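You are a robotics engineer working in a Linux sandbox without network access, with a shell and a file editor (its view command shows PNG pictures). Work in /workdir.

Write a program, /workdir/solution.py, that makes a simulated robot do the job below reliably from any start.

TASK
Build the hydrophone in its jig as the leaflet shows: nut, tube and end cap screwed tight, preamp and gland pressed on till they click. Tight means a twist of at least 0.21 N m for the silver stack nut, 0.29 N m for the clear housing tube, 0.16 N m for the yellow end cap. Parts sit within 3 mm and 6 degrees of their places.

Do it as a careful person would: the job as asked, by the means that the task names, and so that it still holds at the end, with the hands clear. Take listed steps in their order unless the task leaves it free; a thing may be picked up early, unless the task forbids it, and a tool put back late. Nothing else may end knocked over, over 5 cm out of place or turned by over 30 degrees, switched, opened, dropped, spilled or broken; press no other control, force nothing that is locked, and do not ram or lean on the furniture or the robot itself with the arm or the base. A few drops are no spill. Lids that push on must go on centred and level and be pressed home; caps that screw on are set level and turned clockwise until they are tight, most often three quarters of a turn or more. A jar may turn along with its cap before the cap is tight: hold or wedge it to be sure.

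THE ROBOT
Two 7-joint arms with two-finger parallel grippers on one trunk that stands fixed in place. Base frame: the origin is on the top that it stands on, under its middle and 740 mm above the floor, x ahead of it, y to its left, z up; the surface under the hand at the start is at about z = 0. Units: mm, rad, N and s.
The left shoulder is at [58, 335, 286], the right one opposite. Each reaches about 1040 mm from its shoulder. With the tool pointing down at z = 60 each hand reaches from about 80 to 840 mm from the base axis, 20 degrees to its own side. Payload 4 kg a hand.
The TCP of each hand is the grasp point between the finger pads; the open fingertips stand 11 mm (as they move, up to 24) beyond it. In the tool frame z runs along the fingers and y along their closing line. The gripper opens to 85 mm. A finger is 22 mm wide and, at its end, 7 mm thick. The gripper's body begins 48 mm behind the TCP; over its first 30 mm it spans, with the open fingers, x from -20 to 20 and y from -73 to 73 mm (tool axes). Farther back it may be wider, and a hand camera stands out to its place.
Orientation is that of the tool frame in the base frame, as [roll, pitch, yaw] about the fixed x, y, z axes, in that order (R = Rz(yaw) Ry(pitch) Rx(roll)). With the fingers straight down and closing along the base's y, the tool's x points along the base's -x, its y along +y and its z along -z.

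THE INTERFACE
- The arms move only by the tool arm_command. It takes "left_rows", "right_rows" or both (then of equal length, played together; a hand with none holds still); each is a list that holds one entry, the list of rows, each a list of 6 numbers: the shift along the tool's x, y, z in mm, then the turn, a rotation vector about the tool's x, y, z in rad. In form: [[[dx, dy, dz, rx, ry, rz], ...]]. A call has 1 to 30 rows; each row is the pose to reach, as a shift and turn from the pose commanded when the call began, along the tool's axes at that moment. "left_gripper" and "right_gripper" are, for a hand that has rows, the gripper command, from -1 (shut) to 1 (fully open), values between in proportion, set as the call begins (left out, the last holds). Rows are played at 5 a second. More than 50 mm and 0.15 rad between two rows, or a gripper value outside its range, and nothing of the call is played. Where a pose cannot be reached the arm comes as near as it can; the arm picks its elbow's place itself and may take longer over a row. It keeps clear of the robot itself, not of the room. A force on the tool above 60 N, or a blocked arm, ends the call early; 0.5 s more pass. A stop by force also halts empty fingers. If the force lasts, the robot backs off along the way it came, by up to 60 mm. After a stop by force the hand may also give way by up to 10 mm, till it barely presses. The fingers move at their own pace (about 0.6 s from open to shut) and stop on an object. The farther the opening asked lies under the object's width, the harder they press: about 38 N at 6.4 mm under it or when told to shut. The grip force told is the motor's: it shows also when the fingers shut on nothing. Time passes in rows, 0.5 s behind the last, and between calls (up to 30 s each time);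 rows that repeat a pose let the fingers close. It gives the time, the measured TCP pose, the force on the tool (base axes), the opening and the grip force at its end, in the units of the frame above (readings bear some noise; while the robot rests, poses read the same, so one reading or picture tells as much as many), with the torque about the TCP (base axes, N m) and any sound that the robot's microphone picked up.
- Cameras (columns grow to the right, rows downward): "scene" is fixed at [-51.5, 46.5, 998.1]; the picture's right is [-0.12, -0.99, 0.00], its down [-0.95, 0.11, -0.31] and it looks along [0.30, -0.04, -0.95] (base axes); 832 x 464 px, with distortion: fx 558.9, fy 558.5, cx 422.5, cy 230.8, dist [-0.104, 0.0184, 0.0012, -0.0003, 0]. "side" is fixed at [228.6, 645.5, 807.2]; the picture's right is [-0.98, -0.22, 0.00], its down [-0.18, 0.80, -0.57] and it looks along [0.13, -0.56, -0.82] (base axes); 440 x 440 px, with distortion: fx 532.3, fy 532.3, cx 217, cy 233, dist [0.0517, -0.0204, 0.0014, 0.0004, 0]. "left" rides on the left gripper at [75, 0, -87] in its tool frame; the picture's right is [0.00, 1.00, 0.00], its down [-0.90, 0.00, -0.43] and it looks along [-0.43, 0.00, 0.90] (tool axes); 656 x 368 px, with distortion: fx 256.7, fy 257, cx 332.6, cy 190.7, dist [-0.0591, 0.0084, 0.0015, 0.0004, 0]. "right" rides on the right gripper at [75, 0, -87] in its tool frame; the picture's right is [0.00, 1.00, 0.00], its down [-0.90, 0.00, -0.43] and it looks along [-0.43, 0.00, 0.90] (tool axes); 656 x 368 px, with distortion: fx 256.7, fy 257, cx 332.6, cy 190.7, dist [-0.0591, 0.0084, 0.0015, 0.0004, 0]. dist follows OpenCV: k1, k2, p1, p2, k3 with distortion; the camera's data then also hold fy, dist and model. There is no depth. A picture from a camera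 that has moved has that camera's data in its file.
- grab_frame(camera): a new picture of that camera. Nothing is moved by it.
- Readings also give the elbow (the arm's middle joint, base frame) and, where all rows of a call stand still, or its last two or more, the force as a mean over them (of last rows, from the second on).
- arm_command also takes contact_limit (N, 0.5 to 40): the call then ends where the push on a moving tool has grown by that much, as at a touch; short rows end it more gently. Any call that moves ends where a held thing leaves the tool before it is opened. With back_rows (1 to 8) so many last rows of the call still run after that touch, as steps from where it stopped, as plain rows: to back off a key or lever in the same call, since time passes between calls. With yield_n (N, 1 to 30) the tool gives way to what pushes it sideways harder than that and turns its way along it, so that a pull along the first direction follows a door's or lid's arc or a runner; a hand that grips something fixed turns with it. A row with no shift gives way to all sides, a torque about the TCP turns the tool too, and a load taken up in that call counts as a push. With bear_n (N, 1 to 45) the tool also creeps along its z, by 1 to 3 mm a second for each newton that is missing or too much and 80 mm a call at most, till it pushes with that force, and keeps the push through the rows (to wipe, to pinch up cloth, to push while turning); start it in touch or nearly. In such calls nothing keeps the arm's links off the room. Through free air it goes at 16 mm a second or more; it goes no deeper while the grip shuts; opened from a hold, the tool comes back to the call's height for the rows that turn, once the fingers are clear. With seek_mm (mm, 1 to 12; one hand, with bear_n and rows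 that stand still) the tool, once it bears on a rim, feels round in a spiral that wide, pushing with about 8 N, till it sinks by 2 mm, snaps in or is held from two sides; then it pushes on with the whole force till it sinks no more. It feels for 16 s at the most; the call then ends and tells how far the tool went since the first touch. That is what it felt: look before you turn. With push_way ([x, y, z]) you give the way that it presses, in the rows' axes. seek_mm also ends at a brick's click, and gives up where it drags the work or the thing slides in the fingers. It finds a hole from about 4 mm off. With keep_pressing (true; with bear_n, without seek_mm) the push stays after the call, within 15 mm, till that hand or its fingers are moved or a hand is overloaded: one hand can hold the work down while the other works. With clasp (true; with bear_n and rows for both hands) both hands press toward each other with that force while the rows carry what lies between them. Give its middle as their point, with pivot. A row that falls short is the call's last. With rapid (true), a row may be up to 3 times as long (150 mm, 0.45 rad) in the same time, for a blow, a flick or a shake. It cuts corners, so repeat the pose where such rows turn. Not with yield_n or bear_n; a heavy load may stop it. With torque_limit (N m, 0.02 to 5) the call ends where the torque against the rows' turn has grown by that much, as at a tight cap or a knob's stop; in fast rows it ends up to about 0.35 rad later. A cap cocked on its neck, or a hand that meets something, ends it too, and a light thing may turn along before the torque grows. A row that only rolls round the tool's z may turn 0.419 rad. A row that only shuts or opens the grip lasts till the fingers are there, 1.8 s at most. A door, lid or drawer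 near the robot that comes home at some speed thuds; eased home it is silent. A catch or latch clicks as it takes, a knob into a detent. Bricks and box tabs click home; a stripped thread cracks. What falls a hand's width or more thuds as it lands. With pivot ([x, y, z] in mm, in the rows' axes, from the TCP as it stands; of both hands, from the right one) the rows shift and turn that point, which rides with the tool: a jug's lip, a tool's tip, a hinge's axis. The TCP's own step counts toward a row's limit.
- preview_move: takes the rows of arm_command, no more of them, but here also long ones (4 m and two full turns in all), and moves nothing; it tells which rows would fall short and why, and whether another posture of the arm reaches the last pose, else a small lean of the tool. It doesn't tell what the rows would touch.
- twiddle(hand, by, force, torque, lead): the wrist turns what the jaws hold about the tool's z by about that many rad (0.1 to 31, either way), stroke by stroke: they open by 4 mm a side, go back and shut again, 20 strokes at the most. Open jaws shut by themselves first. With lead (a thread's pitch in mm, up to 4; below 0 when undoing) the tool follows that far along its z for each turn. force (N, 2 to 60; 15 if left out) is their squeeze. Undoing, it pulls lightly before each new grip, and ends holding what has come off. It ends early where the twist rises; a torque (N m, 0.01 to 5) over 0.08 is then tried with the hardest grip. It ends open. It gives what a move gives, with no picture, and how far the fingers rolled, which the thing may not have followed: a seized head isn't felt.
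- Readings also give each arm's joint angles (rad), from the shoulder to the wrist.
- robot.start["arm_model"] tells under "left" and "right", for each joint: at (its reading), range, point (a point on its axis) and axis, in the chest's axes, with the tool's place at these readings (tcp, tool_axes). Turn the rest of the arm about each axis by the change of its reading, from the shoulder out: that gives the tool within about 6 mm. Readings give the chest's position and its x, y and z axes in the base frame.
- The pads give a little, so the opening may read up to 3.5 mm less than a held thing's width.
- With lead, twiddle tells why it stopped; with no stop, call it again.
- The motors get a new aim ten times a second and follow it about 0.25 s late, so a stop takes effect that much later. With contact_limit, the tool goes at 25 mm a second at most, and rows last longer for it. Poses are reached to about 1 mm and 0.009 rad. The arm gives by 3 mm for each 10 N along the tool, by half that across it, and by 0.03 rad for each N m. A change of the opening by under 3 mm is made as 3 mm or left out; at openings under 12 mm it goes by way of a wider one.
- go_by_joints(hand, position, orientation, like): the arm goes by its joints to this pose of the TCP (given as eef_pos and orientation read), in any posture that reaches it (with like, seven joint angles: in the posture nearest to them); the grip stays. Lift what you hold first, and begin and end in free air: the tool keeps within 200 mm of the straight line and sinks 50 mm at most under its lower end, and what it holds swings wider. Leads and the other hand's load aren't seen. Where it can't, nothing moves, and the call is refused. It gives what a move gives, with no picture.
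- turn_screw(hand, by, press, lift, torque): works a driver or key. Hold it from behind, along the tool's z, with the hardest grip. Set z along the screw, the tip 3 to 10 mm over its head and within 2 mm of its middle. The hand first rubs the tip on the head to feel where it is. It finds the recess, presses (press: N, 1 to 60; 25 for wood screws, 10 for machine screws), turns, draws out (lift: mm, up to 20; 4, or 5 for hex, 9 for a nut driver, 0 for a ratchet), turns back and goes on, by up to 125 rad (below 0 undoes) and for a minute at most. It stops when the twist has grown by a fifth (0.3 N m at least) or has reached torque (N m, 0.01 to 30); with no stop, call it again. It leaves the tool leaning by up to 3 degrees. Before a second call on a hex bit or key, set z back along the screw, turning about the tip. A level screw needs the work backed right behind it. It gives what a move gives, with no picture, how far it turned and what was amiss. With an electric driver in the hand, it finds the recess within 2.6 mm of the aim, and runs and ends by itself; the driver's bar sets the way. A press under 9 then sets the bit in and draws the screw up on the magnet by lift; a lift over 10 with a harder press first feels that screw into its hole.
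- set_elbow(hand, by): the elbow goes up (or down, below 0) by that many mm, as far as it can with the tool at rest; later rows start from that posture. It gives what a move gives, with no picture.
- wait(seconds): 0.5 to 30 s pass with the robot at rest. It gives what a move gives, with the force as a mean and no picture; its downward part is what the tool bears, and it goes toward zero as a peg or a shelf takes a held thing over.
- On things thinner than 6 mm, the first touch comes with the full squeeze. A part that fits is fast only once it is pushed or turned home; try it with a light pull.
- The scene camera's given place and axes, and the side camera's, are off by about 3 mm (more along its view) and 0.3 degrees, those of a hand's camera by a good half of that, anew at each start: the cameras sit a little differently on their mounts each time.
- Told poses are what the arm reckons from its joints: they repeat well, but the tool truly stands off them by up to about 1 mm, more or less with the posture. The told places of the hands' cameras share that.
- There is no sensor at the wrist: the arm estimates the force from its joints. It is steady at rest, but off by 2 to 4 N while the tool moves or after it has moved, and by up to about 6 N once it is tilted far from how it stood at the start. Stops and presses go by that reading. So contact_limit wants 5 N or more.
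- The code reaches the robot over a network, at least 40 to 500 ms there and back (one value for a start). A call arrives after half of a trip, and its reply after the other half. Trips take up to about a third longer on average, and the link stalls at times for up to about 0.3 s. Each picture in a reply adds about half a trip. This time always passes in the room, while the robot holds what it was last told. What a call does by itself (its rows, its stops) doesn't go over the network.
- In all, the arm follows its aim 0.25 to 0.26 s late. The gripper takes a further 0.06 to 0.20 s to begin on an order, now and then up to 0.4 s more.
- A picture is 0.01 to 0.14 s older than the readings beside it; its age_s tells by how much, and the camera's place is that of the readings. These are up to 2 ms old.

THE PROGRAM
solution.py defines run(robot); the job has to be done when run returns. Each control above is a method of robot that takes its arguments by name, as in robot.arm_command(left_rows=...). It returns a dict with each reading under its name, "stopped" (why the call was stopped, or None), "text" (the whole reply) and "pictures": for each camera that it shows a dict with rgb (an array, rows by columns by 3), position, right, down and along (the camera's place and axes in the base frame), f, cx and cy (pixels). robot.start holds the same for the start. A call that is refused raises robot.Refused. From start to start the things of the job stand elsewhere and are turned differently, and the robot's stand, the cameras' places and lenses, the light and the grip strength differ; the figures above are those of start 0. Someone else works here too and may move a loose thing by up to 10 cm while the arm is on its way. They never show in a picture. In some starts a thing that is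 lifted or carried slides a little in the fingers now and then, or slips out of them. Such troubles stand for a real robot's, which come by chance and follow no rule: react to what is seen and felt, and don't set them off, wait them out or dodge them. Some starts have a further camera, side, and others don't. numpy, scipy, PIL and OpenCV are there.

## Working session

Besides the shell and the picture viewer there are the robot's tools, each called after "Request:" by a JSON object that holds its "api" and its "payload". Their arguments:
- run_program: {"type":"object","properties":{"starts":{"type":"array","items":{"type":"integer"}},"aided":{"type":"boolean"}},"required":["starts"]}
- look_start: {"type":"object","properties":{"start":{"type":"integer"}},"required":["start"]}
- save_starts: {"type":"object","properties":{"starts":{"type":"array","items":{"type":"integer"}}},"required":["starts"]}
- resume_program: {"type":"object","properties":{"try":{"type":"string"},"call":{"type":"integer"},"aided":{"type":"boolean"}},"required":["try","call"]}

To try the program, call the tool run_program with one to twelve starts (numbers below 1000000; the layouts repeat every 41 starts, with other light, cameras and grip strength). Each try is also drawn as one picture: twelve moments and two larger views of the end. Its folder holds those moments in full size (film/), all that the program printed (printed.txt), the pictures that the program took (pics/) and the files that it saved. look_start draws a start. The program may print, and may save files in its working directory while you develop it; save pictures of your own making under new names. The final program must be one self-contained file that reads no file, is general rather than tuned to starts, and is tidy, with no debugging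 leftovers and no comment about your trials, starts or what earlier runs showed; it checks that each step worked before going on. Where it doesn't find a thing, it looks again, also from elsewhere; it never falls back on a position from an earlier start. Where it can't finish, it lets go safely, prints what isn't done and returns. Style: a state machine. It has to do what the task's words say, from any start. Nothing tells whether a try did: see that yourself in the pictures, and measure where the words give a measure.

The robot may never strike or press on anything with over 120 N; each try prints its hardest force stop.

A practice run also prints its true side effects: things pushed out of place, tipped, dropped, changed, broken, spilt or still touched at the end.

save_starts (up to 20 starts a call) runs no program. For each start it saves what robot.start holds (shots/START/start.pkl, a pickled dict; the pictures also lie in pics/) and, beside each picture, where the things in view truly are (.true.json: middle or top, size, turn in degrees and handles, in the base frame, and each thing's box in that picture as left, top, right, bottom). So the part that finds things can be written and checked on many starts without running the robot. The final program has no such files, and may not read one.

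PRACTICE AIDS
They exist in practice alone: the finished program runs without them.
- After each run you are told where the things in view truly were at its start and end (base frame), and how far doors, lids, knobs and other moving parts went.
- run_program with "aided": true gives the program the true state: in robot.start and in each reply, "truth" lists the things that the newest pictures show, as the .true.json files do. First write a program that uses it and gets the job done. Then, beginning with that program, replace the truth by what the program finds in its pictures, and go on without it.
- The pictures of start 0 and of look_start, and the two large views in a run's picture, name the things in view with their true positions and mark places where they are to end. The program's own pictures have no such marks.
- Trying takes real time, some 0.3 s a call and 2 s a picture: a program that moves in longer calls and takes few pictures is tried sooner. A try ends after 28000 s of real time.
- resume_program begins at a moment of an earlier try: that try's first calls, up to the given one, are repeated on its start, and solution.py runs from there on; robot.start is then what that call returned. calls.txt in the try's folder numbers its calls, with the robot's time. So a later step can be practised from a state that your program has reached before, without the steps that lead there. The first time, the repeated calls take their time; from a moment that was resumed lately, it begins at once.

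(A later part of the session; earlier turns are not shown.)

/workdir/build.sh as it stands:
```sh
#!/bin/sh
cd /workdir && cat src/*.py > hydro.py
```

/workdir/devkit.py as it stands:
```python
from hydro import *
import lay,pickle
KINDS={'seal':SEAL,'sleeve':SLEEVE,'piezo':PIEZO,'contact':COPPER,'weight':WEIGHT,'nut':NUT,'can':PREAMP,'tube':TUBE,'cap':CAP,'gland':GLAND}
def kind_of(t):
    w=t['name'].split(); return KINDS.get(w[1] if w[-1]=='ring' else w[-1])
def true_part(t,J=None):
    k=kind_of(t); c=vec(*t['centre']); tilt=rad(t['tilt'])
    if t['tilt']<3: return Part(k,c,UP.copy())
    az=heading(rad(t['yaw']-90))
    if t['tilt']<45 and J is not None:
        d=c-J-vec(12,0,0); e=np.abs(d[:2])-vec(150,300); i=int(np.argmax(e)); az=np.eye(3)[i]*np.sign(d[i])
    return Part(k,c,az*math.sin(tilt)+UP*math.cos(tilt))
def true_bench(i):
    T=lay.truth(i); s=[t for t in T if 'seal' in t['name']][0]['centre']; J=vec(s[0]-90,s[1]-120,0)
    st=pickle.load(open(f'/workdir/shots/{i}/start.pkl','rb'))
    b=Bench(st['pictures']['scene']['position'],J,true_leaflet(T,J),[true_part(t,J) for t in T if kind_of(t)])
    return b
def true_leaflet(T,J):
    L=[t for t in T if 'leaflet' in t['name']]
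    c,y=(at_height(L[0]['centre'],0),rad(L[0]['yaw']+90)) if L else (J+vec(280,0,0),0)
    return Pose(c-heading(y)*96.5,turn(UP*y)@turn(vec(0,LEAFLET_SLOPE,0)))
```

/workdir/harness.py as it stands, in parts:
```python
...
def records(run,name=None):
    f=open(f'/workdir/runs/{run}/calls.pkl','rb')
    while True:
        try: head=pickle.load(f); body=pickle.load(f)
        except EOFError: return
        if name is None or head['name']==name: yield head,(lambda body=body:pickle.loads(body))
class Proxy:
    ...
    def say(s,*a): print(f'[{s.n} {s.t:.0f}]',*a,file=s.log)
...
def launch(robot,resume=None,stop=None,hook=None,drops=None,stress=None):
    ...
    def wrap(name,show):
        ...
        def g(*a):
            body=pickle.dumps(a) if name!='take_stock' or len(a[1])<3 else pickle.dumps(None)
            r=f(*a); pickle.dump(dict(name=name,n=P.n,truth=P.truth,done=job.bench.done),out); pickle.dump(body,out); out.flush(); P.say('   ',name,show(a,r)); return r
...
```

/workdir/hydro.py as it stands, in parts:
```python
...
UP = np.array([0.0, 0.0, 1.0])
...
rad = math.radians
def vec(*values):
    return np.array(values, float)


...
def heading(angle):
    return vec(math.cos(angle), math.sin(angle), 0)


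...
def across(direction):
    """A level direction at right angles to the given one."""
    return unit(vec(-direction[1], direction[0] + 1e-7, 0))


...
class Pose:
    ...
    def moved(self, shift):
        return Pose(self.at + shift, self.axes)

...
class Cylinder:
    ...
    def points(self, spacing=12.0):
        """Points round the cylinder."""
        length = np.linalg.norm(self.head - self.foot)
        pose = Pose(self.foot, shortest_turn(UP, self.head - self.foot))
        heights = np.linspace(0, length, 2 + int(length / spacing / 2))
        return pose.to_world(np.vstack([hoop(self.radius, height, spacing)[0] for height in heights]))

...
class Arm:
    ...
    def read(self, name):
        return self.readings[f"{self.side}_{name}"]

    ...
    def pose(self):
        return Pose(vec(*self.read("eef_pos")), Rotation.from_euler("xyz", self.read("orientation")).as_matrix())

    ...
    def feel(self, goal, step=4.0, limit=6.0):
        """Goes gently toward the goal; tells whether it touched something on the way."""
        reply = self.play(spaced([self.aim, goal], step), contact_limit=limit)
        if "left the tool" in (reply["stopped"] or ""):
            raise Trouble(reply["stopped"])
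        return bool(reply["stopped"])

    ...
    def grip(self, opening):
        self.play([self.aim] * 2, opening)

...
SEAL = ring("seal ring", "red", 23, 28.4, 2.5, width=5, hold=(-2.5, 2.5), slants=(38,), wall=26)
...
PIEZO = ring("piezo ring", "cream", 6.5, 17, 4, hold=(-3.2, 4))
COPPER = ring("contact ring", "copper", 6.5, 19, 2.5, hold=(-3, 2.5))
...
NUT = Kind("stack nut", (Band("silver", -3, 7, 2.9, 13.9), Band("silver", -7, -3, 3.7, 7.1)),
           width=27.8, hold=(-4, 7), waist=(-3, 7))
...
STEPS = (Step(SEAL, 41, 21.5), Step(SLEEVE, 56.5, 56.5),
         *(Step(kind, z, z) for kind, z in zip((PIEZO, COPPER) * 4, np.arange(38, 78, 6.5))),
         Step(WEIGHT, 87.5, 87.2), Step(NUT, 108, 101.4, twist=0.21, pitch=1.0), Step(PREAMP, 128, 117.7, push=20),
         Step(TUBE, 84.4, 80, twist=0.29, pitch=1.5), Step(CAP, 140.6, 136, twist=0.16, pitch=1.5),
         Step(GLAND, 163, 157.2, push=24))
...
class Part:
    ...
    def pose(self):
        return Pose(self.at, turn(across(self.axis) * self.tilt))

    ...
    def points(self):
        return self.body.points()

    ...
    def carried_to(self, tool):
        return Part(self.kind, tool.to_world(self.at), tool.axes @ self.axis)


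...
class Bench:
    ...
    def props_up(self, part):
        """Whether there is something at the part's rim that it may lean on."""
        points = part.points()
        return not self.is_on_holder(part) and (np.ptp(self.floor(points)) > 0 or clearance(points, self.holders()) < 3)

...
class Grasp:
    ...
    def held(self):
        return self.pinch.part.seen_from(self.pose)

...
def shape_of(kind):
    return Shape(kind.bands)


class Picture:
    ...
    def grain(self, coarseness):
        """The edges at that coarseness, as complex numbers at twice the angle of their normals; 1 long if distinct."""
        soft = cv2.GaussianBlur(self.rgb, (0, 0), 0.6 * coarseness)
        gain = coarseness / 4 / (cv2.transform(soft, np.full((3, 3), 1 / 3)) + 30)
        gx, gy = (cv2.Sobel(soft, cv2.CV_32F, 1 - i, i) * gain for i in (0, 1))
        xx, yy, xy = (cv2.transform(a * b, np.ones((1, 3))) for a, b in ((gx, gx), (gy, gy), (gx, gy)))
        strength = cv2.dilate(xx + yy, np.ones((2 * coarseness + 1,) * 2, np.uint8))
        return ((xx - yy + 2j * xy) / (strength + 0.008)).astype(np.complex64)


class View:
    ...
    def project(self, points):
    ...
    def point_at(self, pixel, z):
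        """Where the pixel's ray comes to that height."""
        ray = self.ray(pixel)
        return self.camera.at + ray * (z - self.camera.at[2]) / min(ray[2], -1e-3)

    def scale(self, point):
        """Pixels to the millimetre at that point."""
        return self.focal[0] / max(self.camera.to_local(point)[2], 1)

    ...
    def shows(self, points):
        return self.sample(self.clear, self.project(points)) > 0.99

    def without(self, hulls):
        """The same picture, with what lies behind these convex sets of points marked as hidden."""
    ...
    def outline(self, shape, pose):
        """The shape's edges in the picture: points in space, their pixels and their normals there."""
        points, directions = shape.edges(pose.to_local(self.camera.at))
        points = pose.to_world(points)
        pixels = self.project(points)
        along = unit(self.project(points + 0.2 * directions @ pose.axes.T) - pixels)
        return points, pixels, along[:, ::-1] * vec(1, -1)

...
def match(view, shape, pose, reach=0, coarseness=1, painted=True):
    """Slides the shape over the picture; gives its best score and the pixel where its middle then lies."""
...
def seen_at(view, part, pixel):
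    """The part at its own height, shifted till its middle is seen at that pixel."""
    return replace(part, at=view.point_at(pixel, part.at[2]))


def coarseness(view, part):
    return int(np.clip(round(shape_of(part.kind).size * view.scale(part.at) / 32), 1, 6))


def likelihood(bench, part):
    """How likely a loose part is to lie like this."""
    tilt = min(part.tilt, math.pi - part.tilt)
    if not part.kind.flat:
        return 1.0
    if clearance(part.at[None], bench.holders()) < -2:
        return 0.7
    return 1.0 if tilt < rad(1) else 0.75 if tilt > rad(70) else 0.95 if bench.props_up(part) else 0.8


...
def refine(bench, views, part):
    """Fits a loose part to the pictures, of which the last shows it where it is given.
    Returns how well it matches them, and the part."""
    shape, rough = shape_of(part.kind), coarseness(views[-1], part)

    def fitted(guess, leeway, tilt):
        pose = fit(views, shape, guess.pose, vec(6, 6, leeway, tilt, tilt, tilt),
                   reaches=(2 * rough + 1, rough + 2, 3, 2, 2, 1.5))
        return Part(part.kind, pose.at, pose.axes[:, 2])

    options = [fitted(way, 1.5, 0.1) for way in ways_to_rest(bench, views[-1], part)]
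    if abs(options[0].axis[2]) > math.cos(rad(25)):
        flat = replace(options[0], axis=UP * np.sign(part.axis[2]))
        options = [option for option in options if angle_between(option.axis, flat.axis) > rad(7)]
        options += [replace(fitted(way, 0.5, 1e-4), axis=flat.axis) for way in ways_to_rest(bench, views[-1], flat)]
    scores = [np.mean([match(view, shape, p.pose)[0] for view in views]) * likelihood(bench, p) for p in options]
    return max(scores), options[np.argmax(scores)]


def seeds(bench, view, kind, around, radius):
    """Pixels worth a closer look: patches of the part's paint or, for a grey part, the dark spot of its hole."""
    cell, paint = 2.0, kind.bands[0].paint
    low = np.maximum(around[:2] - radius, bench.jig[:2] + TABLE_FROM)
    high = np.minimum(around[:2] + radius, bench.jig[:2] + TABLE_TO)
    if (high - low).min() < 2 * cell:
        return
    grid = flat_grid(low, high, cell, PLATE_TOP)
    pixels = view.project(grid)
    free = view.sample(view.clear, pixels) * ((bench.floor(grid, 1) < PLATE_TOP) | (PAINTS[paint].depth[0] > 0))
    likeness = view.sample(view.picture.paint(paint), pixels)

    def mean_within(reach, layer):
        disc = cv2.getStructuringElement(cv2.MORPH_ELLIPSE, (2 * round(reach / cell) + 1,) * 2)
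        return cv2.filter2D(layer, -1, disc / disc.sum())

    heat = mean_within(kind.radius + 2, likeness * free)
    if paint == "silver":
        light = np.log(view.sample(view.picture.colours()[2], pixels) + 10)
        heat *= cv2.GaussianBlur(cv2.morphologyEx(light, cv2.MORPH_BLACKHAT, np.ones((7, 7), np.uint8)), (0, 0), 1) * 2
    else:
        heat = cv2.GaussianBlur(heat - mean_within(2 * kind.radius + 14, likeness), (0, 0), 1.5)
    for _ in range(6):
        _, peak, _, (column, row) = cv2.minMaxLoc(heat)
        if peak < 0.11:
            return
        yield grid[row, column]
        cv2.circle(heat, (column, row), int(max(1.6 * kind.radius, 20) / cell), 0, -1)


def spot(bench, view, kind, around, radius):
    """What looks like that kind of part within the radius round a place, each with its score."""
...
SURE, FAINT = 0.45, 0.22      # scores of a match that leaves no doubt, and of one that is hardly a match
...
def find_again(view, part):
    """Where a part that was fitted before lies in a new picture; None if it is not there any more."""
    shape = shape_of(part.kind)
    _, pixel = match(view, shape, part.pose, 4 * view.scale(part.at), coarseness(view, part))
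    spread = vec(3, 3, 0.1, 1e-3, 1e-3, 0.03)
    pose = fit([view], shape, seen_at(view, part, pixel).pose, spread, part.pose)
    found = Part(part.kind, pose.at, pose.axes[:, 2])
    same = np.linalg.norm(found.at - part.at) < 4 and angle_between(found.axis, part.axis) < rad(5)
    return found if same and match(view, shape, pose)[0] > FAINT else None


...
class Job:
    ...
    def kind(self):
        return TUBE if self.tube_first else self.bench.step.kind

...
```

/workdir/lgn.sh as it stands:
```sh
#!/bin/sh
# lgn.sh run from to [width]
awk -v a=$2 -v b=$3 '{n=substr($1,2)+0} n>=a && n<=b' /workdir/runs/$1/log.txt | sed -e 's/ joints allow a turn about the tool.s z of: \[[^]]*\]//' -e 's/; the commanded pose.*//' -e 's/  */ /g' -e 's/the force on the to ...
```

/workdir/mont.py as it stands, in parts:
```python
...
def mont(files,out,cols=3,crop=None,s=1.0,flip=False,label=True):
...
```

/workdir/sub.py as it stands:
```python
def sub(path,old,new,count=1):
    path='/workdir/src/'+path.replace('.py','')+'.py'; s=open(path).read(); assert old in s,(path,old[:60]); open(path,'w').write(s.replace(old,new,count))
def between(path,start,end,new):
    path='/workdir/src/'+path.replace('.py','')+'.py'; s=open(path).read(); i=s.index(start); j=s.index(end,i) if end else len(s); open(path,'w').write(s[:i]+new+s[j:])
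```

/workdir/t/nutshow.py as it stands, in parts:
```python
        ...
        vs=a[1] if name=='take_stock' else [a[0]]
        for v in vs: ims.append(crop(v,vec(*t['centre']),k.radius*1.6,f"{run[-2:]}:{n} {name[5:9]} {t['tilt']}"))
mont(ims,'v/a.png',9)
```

```bash
cd /workdir && cat > t/nutedge.py <<'EOF'
from harness import *; from mont import mont
ims=[]; keep=[]
def crop(v,at,r,tag):
    c=v.project(at); h=max(int(r*v.scale(at)),6); im=np.clip(v.picture.rgb,0,255).astype(np.uint8)[:,:,::-1]
    im=cv2.getRectSubPix(np.ascontiguousarray(im),(2*h,2*h),tuple(map(float,c))); im=cv2.resize(im,(150,150),interpolation=cv2.INTER_CUBIC)
    cv2.putText(im,tag,(2,11),0,.38,(255,0,255),1); return im
for run,frm in (('033_start86',71),('033_start83',115)):
    last=None
    for head,load in records(run):
        if head['n']<frm: continue
        T=[t for t in head['truth'] if kind_of(t) is NUT]
        if T: last=T[0]
        a=load()
        if a is None: continue
        vs=a[1] if head['name']=='take_stock' else [a[0]]
        print(run,head['n'],head['name'],[(t['centre'],t['tilt'],t['yaw']) for t in T],a[2].round() if head['name']=='take_stock' else '')
        keep.append((run,head['n'],head['name'],a,T))
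    for r,n,name,a,T in keep:
        if r!=run or last is None: continue
        for v in (a[1] if name=='take_stock' else [a[0]]):
            at=vec(*last['centre']); p=v.project(at)
            if 10<p[0]<646 and 10<p[1]<358: ims.append(crop(v,at,45,f"{run[-2:]}:{n} {name[5:9]}"))
pickle.dump(keep,open('t/nutedge.pkl','wb'))
mont(ims[:36],'v/a.png',9)
EOF
export OMP_NUM_THREADS=1; python - < t/nutedge.py | cut -c1-150; ./lgn.sh 033_start83 126 400 120 | grep -v "RECOVER\|CHOOSE" | head -20
```

```text
033_start86 83 take_stock [([88.0, -179.0, 14.0], 90, 176.0)] [  90. -182.    7.]
033_start86 96 take_stock [([88.0, -179.0, 14.0], 90, 176.0)] [ -33. -280.   13.]
033_start86 105 take_stock [([88.0, -179.0, 14.0], 90, 176.0)] [  83. -177.   14.]
033_start86 113 take_stock [([88.0, -179.0, 14.0], 90, 176.0)] [ 204. -238.   18.]
033_start86 119 take_stock [([88.0, -179.0, 14.0], 90, 176.0)] [ 267. -301.   18.]
033_start86 128 take_stock [([88.0, -179.0, 14.0], 90, 176.0)] [  95. -182.   14.]
033_start86 201 take_stock [([88.0, -179.0, 14.0], 90, 176.0)] [-26. -76.  12.]
033_start86 210 take_stock [([88.0, -179.0, 14.0], 90, 176.0)] [105. 564.  12.]
033_start83 119 find_on_work [([331.0, -60.0, 33.0], 90, -131.0)] 
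033_start83 122 find_on_work [([331.0, -60.0, 33.0], 90, -131.0)] 
033_start83 126 find_on_work [([331.0, -60.0, 33.0], 90, -131.0)] 
033_start83 166 take_stock [([331.0, -60.0, 33.0], 90, -131.0)] [181. 156.  11.]
033_start83 173 find_again [([331.0, -60.0, 33.0], 90, -131.0)] 
033_start83 182 take_stock [([331.0, -60.0, 33.0], 90, -131.0)] [158. 186.  14.]
033_start83 205 take_stock [([331.0, -60.0, 33.0], 90, -131.0)] [208. 271.  18.]
033_start83 238 take_stock [([331.0, -60.0, 33.0], 90, -131.0)] [181. 156.  11.]
033_start83 280 take_stock [([331.0, -60.0, 33.0], 90, -131.0)] [-94. 103.  12.]
033_start83 290 take_stock [([331.0, -60.0, 33.0], 90, -131.0)] [150. 138.  18.]
033_start83 294 find_again [([331.0, -60.0, 33.0], 90, -131.0)] 
033_start83 300 take_stock [([331.0, -60.0, 33.0], 90, -131.0)] [160. 172.  14.]
[126 233] find_on_work None
[126 233] TROUBLE the stack nut is not on the work
[126 233] SEARCH 0 r cpu 39
[157 280] LOOK 0 l cpu 52
[166 298] take_stock piezo 0.63; piezo 0.62; piezo 0.62; sleev 0.53; stack nut [158.4 186.4 13.8] ax [ 0.99 -0. 0.12] tr
[166 298] PICK 0 r cpu 60
[173 320] find_again None
[173 320] TROUBLE the stack nut has moved
[174 321] LOOK 0 l cpu 60
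[182 338] take_stock piezo 0.61; piezo 0.58
[182 338] TROUBLE the stack nut is not where it was seen
[182 338] SEARCH 0 r cpu 65
[195 370] ELBOW arm_command left [-121. 681. 431.] off [-163. 382. -274.] q [-2. 1.2 -2.3 2.3 0.6 1.5 0.7]
[196 374] set_elbow {'by': 274.24324462119364} p [168.4, 417.6, 214.2] F [0.5, -1.4, -1.5] Mz -0.31 w 85.1 q7 2.384 | 
[197 374] LOOK 0 l cpu 73
[198 377] ELBOW arm_command left [-85. 342. 681.] off [-112. 76. -19.] q [-3. 0.4 -2.1 2.2 0. 1.3 2.1]
[199 387] ELBOW go_by_joints left [139. 358. 698.] off [-1. 5. -0.] q [-0.3 0.2 -0. 1.7 0. 1.3 -1.3]
[205 396] take_stock piezo 0.63
[205 396] TROUBLE the stack nut is not where it was seen
[205 396] SEARCH 0 l cpu 78
```

View /workdir/v/a.png

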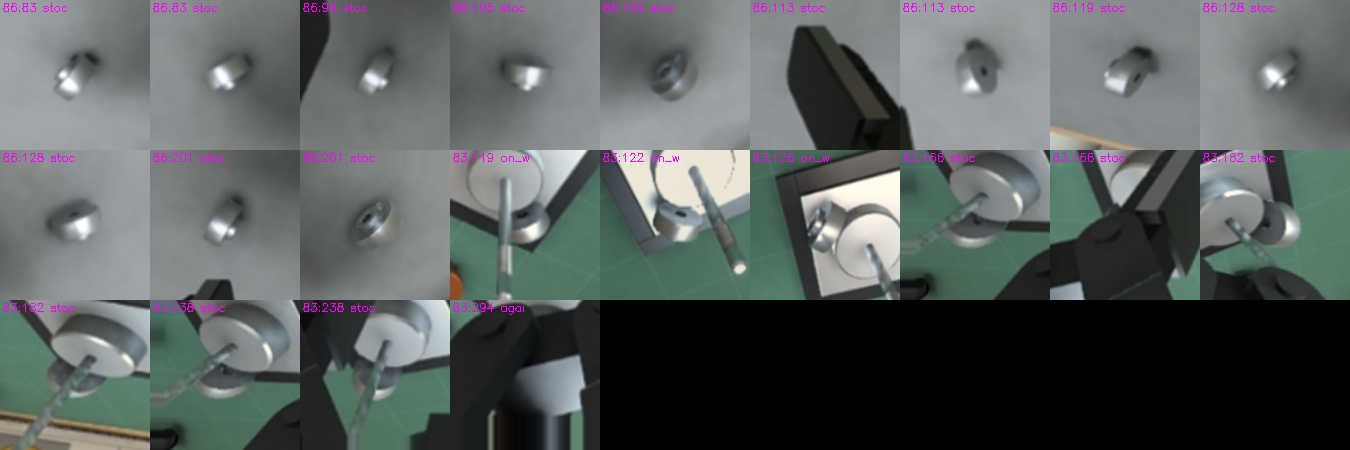

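```bash
cd /workdir && cat > t/nutedge2.py <<'EOF'
from harness import *; from mont import mont
keep=pickle.load(open('t/nutedge.pkl','rb')); shape=shape_of(NUT); ims=[]
for run,n,name,a,T in keep:
    if run[-2:]!='86' or name!='take_stock': continue
    t=T[0]; at=vec(*t['centre']); bench=a[0]
    for v in a[1]:
        if v.shows(Part(NUT,at,UP).points()).mean()<.7: continue
        best=[]
        for az in range(0,360,12):
            p=Part(NUT,at,heading(rad(az))); s,px=match(v,shape,p.pose,3,1); best.append((s,az,seen_at(v,p,px)))
        s,az,p=max(best,key=lambda b:b[0]); sc,q=refine(bench,[v],p)
        sd=[x for x in seeds(bench,v,NUT,at,135)]
        sp=spot(bench,v,NUT,at,135)
        print(n,f'scale {v.scale(at):.2f} coarse {coarseness(v,p)} az {az} s {s:.2f} refined {sc:.2f} raw {match(v,shape,q.pose)[0]:.2f} edges {match(v,shape,q.pose,painted=False)[0]:.2f}',(q.at-at).round(1),q.axis.round(2),'seeds',[int(np.linalg.norm((v.point_at(v.project(x),14)-at)[:2])) for x in sd],'spot',[(round(float(s),2),int(np.linalg.norm(p.at-at))) for s,p in sp])
        c=v.project(at); h=int(30*v.scale(at)); im=np.clip(v.picture.rgb,0,255).astype(np.uint8)[:,:,::-1]
        im=cv2.resize(cv2.getRectSubPix(np.ascontiguousarray(im),(2*h,2*h),tuple(map(float,c))),(240,240),interpolation=cv2.INTER_CUBIC)
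        for px in v.outline(shape,q.pose)[1]: cv2.circle(im,tuple(np.round((px-c)*120/h+119.5).astype(int)),1,(0,0,255),-1)
        ims.append(im)
mont(ims,'v/a.png',6)
EOF
export OMP_NUM_THREADS=1; python - < t/nutedge2.py | cut -c1-250
```

```text
83 scale 1.41 coarse 1 az 264 s 0.23 refined 0.20 raw 0.27 edges 0.28 [-1.9  0.9 -0. ] [-0.09 -1.    0.01] seeds [17, 178, 122, 137, 158, 154] spot [(0.17, 3), (0.08, 120), (0.28, 156)]
83 scale 1.41 coarse 1 az 264 s 0.33 refined 0.22 raw 0.30 edges 0.31 [ 3.6  0.7 -0.1] [-0.08 -1.   -0.01] seeds [155, 122, 183, 89, 17, 151] spot [(0.27, 4), (0.14, 161)]
96 scale 1.03 coarse 1 az 264 s 0.28 refined 0.24 raw 0.33 edges 0.34 [-4.9  1.9 -0.4] [-0.05 -1.   -0.04] seeds [137, 66, 78, 16, 157, 13] spot [(0.11, 79), (0.24, 5), (0.17, 168), (0.26, 8)]
105 scale 1.38 coarse 1 az 264 s 0.26 refined 0.17 raw 0.23 edges 0.24 [ 1.2 -0.2 -0. ] [-0.09 -1.    0.03] seeds [13, 12, 98, 130, 132, 121] spot [(0.2, 7), (0.22, 8), (0.31, 125), (0.3, 124), (0.31, 117)]
105 scale 1.39 coarse 1 az 84 s 0.35 refined 0.29 raw 0.38 edges 0.40 [-1.9 -3.4 -0.4] [ 0.06  1.   -0.05] seeds [134, 172, 11, 134, 15, 144] spot [(0.24, 1), (0.24, 7), (0.22, 155)]
113 scale 0.78 coarse 1 az 264 s 0.32 refined 0.28 raw 0.37 edges 0.39 [ 0.7  0.3 -0.1] [-0.1  -0.99 -0.05] seeds [25, 6, 176, 62, 20] spot [(0.19, 7), (0.28, 0), (0.21, 189), (0.16, 11)]
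119 scale 1.01 coarse 1 az 264 s 0.35 refined 0.26 raw 0.34 edges 0.36 [ 1.5 -0.1 -0.1] [-0.09 -1.   -0.01] seeds [33, 6, 127, 135, 134, 138] spot [(0.26, 2), (0.25, 1), (0.36, 127), (0.38, 127), (0.36, 130)]
128 scale 1.39 coarse 1 az 264 s 0.27 refined 0.21 raw 0.28 edges 0.29 [-1.2  0.8 -0.1] [-0.11 -0.99  0.04] seeds [121, 142, 98, 17, 153, 152] spot [(0.24, 4), (0.31, 157), (0.13, 143)]
128 scale 1.38 coarse 1 az 264 s 0.28 refined 0.18 raw 0.24 edges 0.25 [-1.5  1.2 -0.2] [-0.08 -1.   -0.04] seeds [157, 126, 7, 94, 152, 157] spot [(0.27, 7), (0.32, 147)]
201 scale 1.27 coarse 1 az 264 s 0.26 refined 0.23 raw 0.31 edges 0.32 [-0.4  0.1 -0.1] [-0.13 -0.99  0.03] seeds [127, 42, 18, 149, 150, 129] spot [(0.23, 5), (0.17, 148), (0.28, 158), (0.21, 132)]
201 scale 1.73 coarse 2 az 264 s 0.26 refined 0.19 raw 0.25 edges 0.26 [-0.5  1.1 -0.3] [-0.08 -1.    0.03] seeds [153, 7, 139, 173, 143, 15] spot [(0.23, 7), (0.12, 3)]
```

View /workdir/v/a.png

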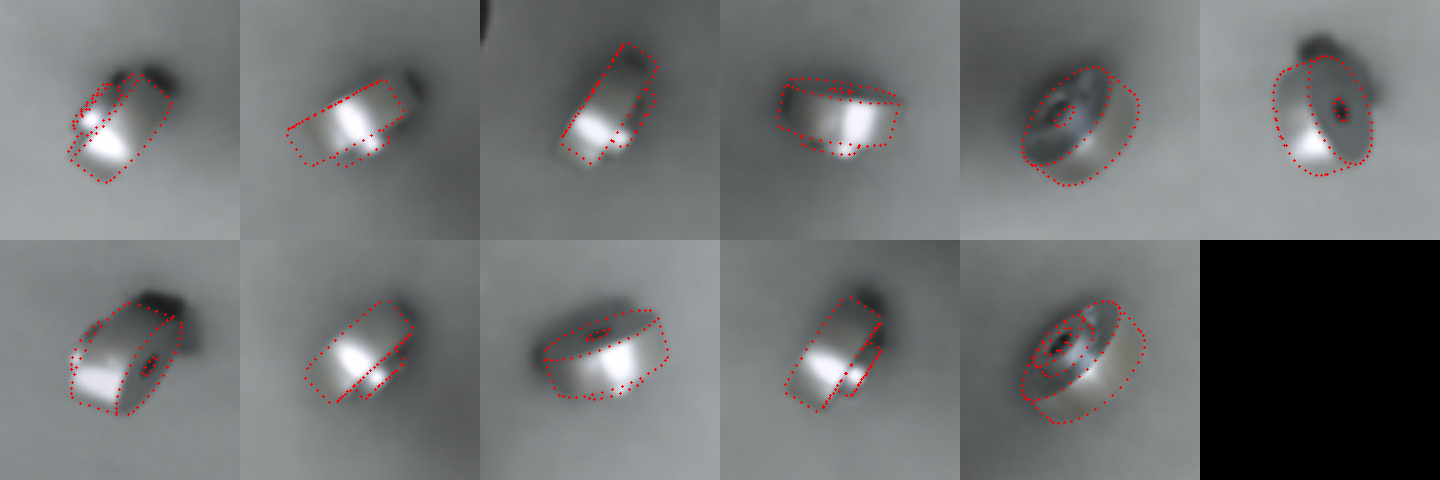

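```bash
cd /workdir && cat > t/nutedge3.py <<'EOF'
from harness import *; from mont import mont
keep=pickle.load(open('t/nutedge.pkl','rb')); shape=shape_of(NUT); ims=[]
for run,n,name,a,T in keep:
    if name!='take_stock': continue
    t=T[0]; at=vec(*t['centre']); bench=a[0]
    for v in a[1]:
        v=v.without(p.points() for p in bench.loose if p.belief>SURE and p.kind is not NUT)
        for s,q in spot(bench,v,NUT,a[2],135):
            if s<.24 or np.linalg.norm(q.at-at)<15: continue
            c=v.project(q.at); h=int(45*v.scale(q.at)); im=np.clip(v.picture.rgb,0,255).astype(np.uint8)[:,:,::-1]
            im=cv2.resize(cv2.getRectSubPix(np.ascontiguousarray(im),(2*h,2*h),tuple(map(float,c))),(170,170),interpolation=cv2.INTER_CUBIC)
            for px in v.outline(shape,q.pose)[1][::2]: cv2.circle(im,tuple(np.round((px-c)*85/h+84.5).astype(int)),1,(0,0,255),-1)
            cv2.putText(im,f'{run[-2:]}:{n} {s:.2f} {q.at[0]:.0f},{q.at[1]:.0f}',(2,11),0,.4,(255,0,255),1)
            ims.append(im)
    print(run,bench.jig.round()) if n in (83,166) else 0
mont(ims[:32],'v/a.png',8)
EOF
export OMP_NUM_THREADS=1; python - < t/nutedge3.py | cut -c1-250
```

```text
033_start86 [354.  10.   0.]
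033_start83 [305. -40.   0.]
```

View /workdir/v/a.png

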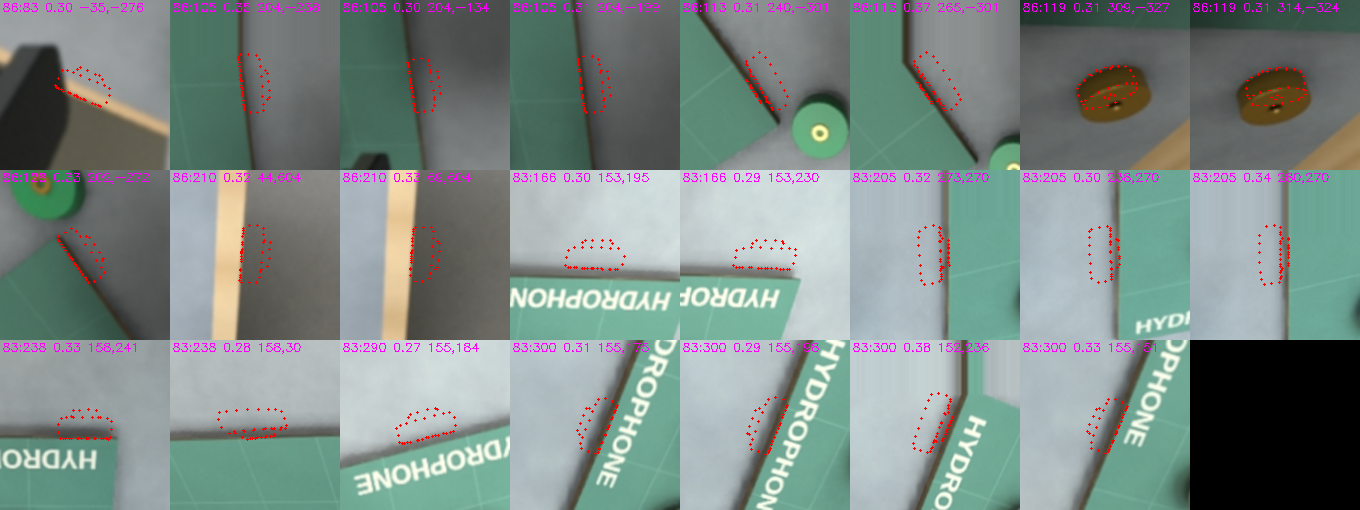

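```bash
cd /workdir && cp hydro.py t/before_edge.py && cat t/stock.py && cat > t/ed4.py <<'EOF'
from sub import *
sub('g_eyes','''    return 1.0 if tilt < rad(1) else 0.75 if tilt > rad(70) else 0.95 if bench.props_up(part) else 0.8
''','''    return 1.0 if tilt < rad(1) else 0.95 if tilt > rad(70) or bench.props_up(part) else 0.8


def merit(view, part):
    """How well a loose part matches the picture. A straight edge looks like a ring on its rim, but goes on past it."""
    shape = shape_of(part.kind)
    score = match(view, shape, part.pose)[0]
    if part.kind.flat and abs(part.axis[2]) < 0.45:
        aside = 2 * part.kind.radius * across(part.axis)
        score -= 0.7 * max(match(view, shape, part.pose.moved(way * aside), 1)[0] for way in (1, -1))
    return score
''')
sub('g_eyes','''    scores = [np.mean([match(view, shape, p.pose)[0] for view in views]) * likelihood(bench, p) for p in options]''',
'''    scores = [np.mean([merit(view, option) for view in views]) * likelihood(bench, option) for option in options]''')
sub('g_eyes','''        heat *= cv2.GaussianBlur(cv2.morphologyEx(light, cv2.MORPH_BLACKHAT, np.ones((7, 7), np.uint8)), (0, 0), 1) * 2
''','''        dips = [cv2.morphologyEx(light, cv2.MORPH_BLACKHAT, np.ones(size, np.uint8)) for size in ((1, 11), (11, 1))]
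        heat *= cv2.GaussianBlur(np.minimum(*dips), (0, 0), 1) * 2.2
''')
EOF
python - < t/ed4.py && ./build.sh; export OMP_NUM_THREADS=1; python - < t/nutedge2.py | cut -c1-250;  python - < t/nutedge3.py
```

```text
from harness import *; from rig import *
_ts=take_stock
def take_stock(*a): return {p:p.belief for p in _ts(*a)}
import glob
# replays recorded take_stock calls with a wanted kind; prints those that disagree with the truth
tot=Counter(); t0=time.time()
only=os.environ.get('K')
for run in [r[5:] for r in sorted(glob.glob('runs/'+os.environ.get('R','027')+'*'))][int(os.environ.get('A',0))::int(os.environ.get('N',1))]:
    if not os.path.exists(f'runs/{run}/calls.pkl'): continue
    for head,load in records(run,'take_stock'):
        if only and STEPS[min(head['done'],14)].kind.name!=only and not os.environ.get('ALL'): continue
        a=load()
        if a is None or len(a)<5: continue
        b,views,around,radius,K=a
        if only and K.name!=only: continue
        sc=take_stock(b,views,around,radius,K)
        T=[true_part(t,b.jig) for t in head['truth'] if kind_of(t) is K and t['centre'][2]>-50 and np.linalg.norm(vec(*t['centre'][:2])-b.jig[:2])>15]
        vis=[q for q in T if showing(views,q) and np.linalg.norm((q.at-around)[:2])<radius]
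        got={p:s for p,s in sc.items() if p.kind is K}; msg=[]
        for p,s in got.items():
            q=min(T,key=lambda q:np.linalg.norm(q.at-p.at)) if T else None
            e=np.linalg.norm(q.at-p.at) if q else 999; an=min(abs(math.degrees(p.tilt-q.tilt)),abs(180-math.degrees(p.tilt+q.tilt)) if K.either_way else 999) if q else 0
            if e>3+3*(len(views)<2) or an>10: msg.append(f'WRONG {p.at.round()} sc {s:.2f} e{e:.0f} a{an:.0f}'); tot['wrong']+=1
            elif s<float(os.environ.get('LOW',.3)): msg.append(f'low {s:.2f} tilt {math.degrees(p.tilt):.0f}'); tot['low']+=1
            else: tot['ok']+=1
        for q in vis:
            if not any(np.linalg.norm(p.at-q.at)<10 for p in got): msg.append(f'MISS {q.at.round()} tilt {math.degrees(q.tilt):.0f}'); tot['miss']+=1
        if msg: print(f"{run}:{head['n']}",K.name,len(views),'; '.join(msg),flush=True)
print(dict(tot),f'{time.time()-t0:.0f}s')
83 scale 1.41 coarse 1 az 264 s 0.23 refined 0.23 raw 0.27 edges 0.28 [-1.9  0.9 -0. ] [-0.09 -1.    0.01] seeds [17, 156, 18, 152, 125, 92] spot [(0.19, 3), (0.24, 2), (0.26, 154)]
83 scale 1.41 coarse 1 az 264 s 0.33 refined 0.25 raw 0.30 edges 0.31 [ 3.6  0.7 -0.1] [-0.08 -1.   -0.01] seeds [17, 151, 91, 149, 71, 12] spot [(0.32, 4), (0.33, 158), (0.34, 158), (0.26, 1)]
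96 scale 1.03 coarse 1 az 264 s 0.28 refined 0.28 raw 0.33 edges 0.34 [-4.9  1.9 -0.4] [-0.05 -1.   -0.04] seeds [18] spot [(0.29, 5)]
105 scale 1.38 coarse 1 az 264 s 0.26 refined 0.21 raw 0.23 edges 0.24 [ 1.2 -0.2 -0. ] [-0.09 -1.    0.03] seeds [13, 14] spot [(0.23, 1), (0.35, 6)]
105 scale 1.39 coarse 1 az 84 s 0.35 refined 0.33 raw 0.38 edges 0.40 [-1.9 -3.4 -0.4] [ 0.06  1.   -0.05] seeds [13, 137, 13] spot [(0.32, 3), (0.29, 1)]
113 scale 0.78 coarse 1 az 264 s 0.32 refined 0.33 raw 0.37 edges 0.39 [ 0.7  0.3 -0.1] [-0.1  -0.99 -0.05] seeds [5, 25, 176, 20, 66] spot [(0.32, 0), (0.2, 7), (0.2, 189), (0.2, 4)]
119 scale 1.01 coarse 1 az 264 s 0.35 refined 0.33 raw 0.34 edges 0.36 [ 1.5 -0.1 -0.1] [-0.09 -1.   -0.01] seeds [33, 122, 6, 137, 129, 22] spot [(0.33, 2), (0.39, 127), (0.32, 1), (0.33, 133), (0.35, 130), (0.32, 1)]
128 scale 1.39 coarse 1 az 264 s 0.27 refined 0.26 raw 0.28 edges 0.29 [-1.2  0.8 -0.1] [-0.11 -0.99  0.04] seeds [17, 148, 149, 101, 11, 60] spot [(0.28, 4), (0.32, 157), (0.31, 157), (0.26, 1)]
128 scale 1.38 coarse 1 az 264 s 0.28 refined 0.23 raw 0.24 edges 0.25 [-1.5  1.2 -0.2] [-0.08 -1.   -0.04] seeds [12, 152, 13] spot [(0.27, 7), (0.27, 7)]
201 scale 1.27 coarse 1 az 264 s 0.26 refined 0.28 raw 0.31 edges 0.32 [-0.4  0.1 -0.1] [-0.13 -0.99  0.03] seeds [18, 149, 14, 146, 113] spot [(0.27, 5), (0.27, 157), (0.29, 4), (0.25, 156)]
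201 scale 1.73 coarse 2 az 264 s 0.26 refined 0.22 raw 0.25 edges 0.26 [-0.5  1.1 -0.3] [-0.08 -1.    0.03] seeds [7, 173, 139] spot [(0.23, 7)]
033_start86 [354.  10.   0.]
033_start83 [305. -40.   0.]
```

View /workdir/v/a.png

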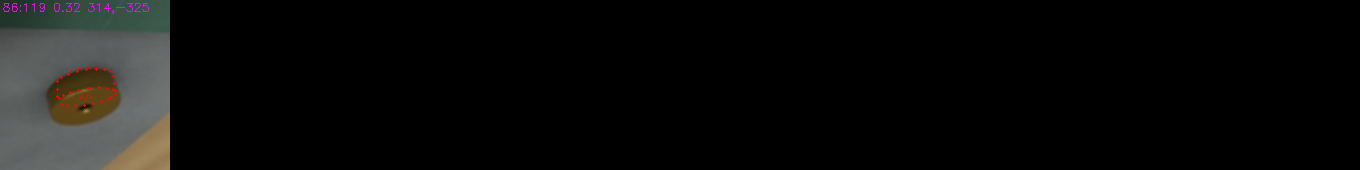

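```bash
cd /workdir && nproc && export OMP_NUM_THREADS=1 && mkdir -p t/va t/vb t/vc && cp t/before_edge.py t/va/hydro.py && cp hydro.py t/vb/hydro.py && sed 's/(strength + 0.008)/(strength + 0.004)/' hydro.py > t/vc/hydro.py && for v in va vb vc; do for a in 0 1; do (R=03[23] A=$a N=2 python -c "
import sys; sys.path.insert(0,'/workdir/t/$v'); import hydro; assert '$v' in hydro.__file__
src=open('t/stock.py').read().replace(\"if only and STEPS\",\"if False and STEPS\")
exec(src)" > t/$v/out$a.txt 2>&1 &) ; done; done; sleep 570; tail -qn1 t/v?/out?.txt
```

```text
2
032_start41:569 stack nut 2 low 0.27 tilt 94
032_start43:556 stack nut 2 WRONG [377. 321.  19.] sc 0.24 e999 a0
032_start41:165 seal ring 2 WRONG [345.  51.  22.] sc 0.54 e3 a5
032_start41:165 seal ring 2 WRONG [345.  51.  22.] sc 0.55 e3 a5
033_start85:86 seal ring 2 WRONG [312. -37.  32.] sc 0.62 e999 a0
```

```bash
cd /workdir; sleep 420; pgrep -fc "t/v[abc]"; for v in va vb vc; do echo == $v; tail -qn1 t/$v/out?.txt | cut -c1-120; done
```

```text
0
== va
{'ok': 243, 'wrong': 10, 'low': 3, 'miss': 4} 1113s
{'ok': 241, 'wrong': 15, 'low': 1, 'miss': 1} 973s
== vb
{'ok': 247, 'wrong': 8, 'miss': 2, 'low': 1} 1089s
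{'ok': 242, 'wrong': 10, 'miss': 1} 887s
== vc
{'ok': 247, 'wrong': 9, 'miss': 1, 'low': 1} 1086s
{'ok': 242, 'wrong': 10, 'miss': 1} 879s
```

```bash
cd /workdir && for v in vb vc; do echo == $v; cat t/$v/out?.txt | grep -v "^{" | sort | cut -c1-110; done | awk '/==/{n++} n==1' ; echo; diff <(cat t/vb/out?.txt | grep -v "^{" | awk '{print $1}'| sort) <(cat t/vc/out?.txt | grep -v "^{" | awk '{print $1}' | sort); grep -h "start86\|41:569" t/vc/out?.txt | cut -c1-120
```

```text
== vb
032_start41:119 seal ring 2 WRONG [297.  53.  33.] sc 0.55 e999 a0
032_start41:138 seal ring 2 WRONG [297.  54.  32.] sc 0.66 e999 a0
032_start41:144 seal ring 2 WRONG [297.  55.  32.] sc 0.44 e999 a0
032_start41:165 seal ring 2 WRONG [345.  51.  22.] sc 0.54 e3 a5
033_start85:104 seal ring 2 WRONG [312. -37.  32.] sc 0.70 e999 a0
033_start85:111 seal ring 2 WRONG [312. -37.  32.] sc 0.63 e999 a0
033_start85:117 seal ring 2 WRONG [312. -37.  32.] sc 0.68 e999 a0
033_start85:123 seal ring 2 WRONG [312. -37.  31.] sc 0.62 e999 a0
033_start85:86 seal ring 2 WRONG [312. -37.  32.] sc 0.62 e999 a0
033_start85:92 seal ring 2 WRONG [312. -37.  32.] sc 0.70 e999 a0
033_start85:98 seal ring 2 WRONG [312. -37.  31.] sc 0.62 e999 a0
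033_start86:105 stack nut 2 MISS [  88. -179.   14.] tilt 90
033_start86:119 stack nut 2 WRONG [  95. -182.   14.] sc 0.29 e8 a4
033_start86:128 stack nut 2 MISS [  88. -179.   14.] tilt 90
033_start86:201 stack nut 2 low 0.25 tilt 88
033_start86:83 stack nut 2 WRONG [  85. -178.   13.] sc 0.24 e4 a0
033_start86:96 stack nut 2 WRONG [  83. -177.   14.] sc 0.29 e5 a2
033_start91:134 contact ring 2 WRONG [232. -99.  20.] sc 0.49 e1 a25
033_start91:162 contact ring 2 WRONG [ 230. -100.   19.] sc 0.53 e1 a25
033_start91:312 contact ring 2 MISS [ 322. -106.   28.] tilt 90
033_start91:95 contact ring 2 WRONG [306. -97.  19.] sc 0.54 e1 a25
033_start92:107 preamp 2 WRONG [ 343. -100.   18.] sc 0.42 e4 a19

033_start86:83 stack nut 2 WRONG [  85. -178.   13.] sc 0.25 e4 a0
033_start86:96 stack nut 2 WRONG [  83. -177.   14.] sc 0.31 e5 a2
033_start86:105 stack nut 2 WRONG [  89. -183.   13.] sc 0.22 e4 a2
033_start86:119 stack nut 2 WRONG [  95. -182.   14.] sc 0.30 e8 a4
033_start86:128 stack nut 2 MISS [  88. -179.   14.] tilt 90
033_start86:201 stack nut 2 low 0.26 tilt 88
```

```bash
cd /workdir && cat > t/ed5.py <<'EOF'
from sub import *
sub('g_eyes','''        score -= 0.7 * max(match(view, shape, part.pose.moved(way * aside), 1)[0] for way in (1, -1))
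''','''        score -= 0.7 * max(match(view, shape, part.pose.moved(way * aside), 1)[0] for way in (1, -1))
        score *= 1.25 if part.kind is NUT else 1      # on its rim it mirrors the bench, and its edges are faint
''')
sub('h_stock','''    return found if same and match(view, shape, pose)[0] > FAINT else None''','''    return found if same and merit(view, found) > FAINT else None''')
EOF
python - < t/ed5.py && ./build.sh && cat >> harness.py <<'EOF'
def slot(folder):
    k=0
    while True:
        try: os.mkdir(f'/workdir/t/{folder}/{k}'); return k
        except FileExistsError: k+=1
def work_drops(seed,p=.6,chances={}):
    rng=np.random.default_rng(seed); done=Counter()
    def hook(job,name,P):
        kind=job.kind if job.bench.done<len(H.STEPS) else None
        if name!='LOWER' or done[job.bench.done]: return
        done[job.bench.done]+=1
        if rng.random()>chances.get(kind.name,p): return
        arm=job.arm; z=job.held.carried_to(arm.pose).at[2]
        off=heading(rng.uniform(0,6.3))*(rng.uniform(2,14) if kind is SEAL else rng.uniform(0,2.2))
        down=rng.uniform(0,1)*(max(z-90,0) if kind is SEAL else 10 if kind not in (PIEZO,COPPER) else z-88)
        arm.feel(arm.aim.moved(off-UP*down),3); arm.grip(job.grip_width+14); arm.grip(0)
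        P.say('INJECT',kind.name,'off',off.round(1),'z',round(z-down),'width',arm.width)
    return hook
EOF
rm -rf t/slots t/slots2; mkdir t/slots t/slots2; cat > solution.py <<'EOF'
import sys,time
sys.path.insert(0,'/workdir')
from harness import launch,slot,work_drops
T0=time.time()
def run(robot):
    k=slot('slots2')
    if k<4: launch(robot,stress=['nut'],stop=lambda job,name: job.troubles>=9 or job.drops>=10 or time.time()-T0>2400)
    else: launch(robot,hook=work_drops(k,.6,{'seal ring':1,'housing tube':.4}),stop=lambda job,name: job.troubles>=9 or time.time()-T0>4200)
EOF
```

```text
(no output)
```

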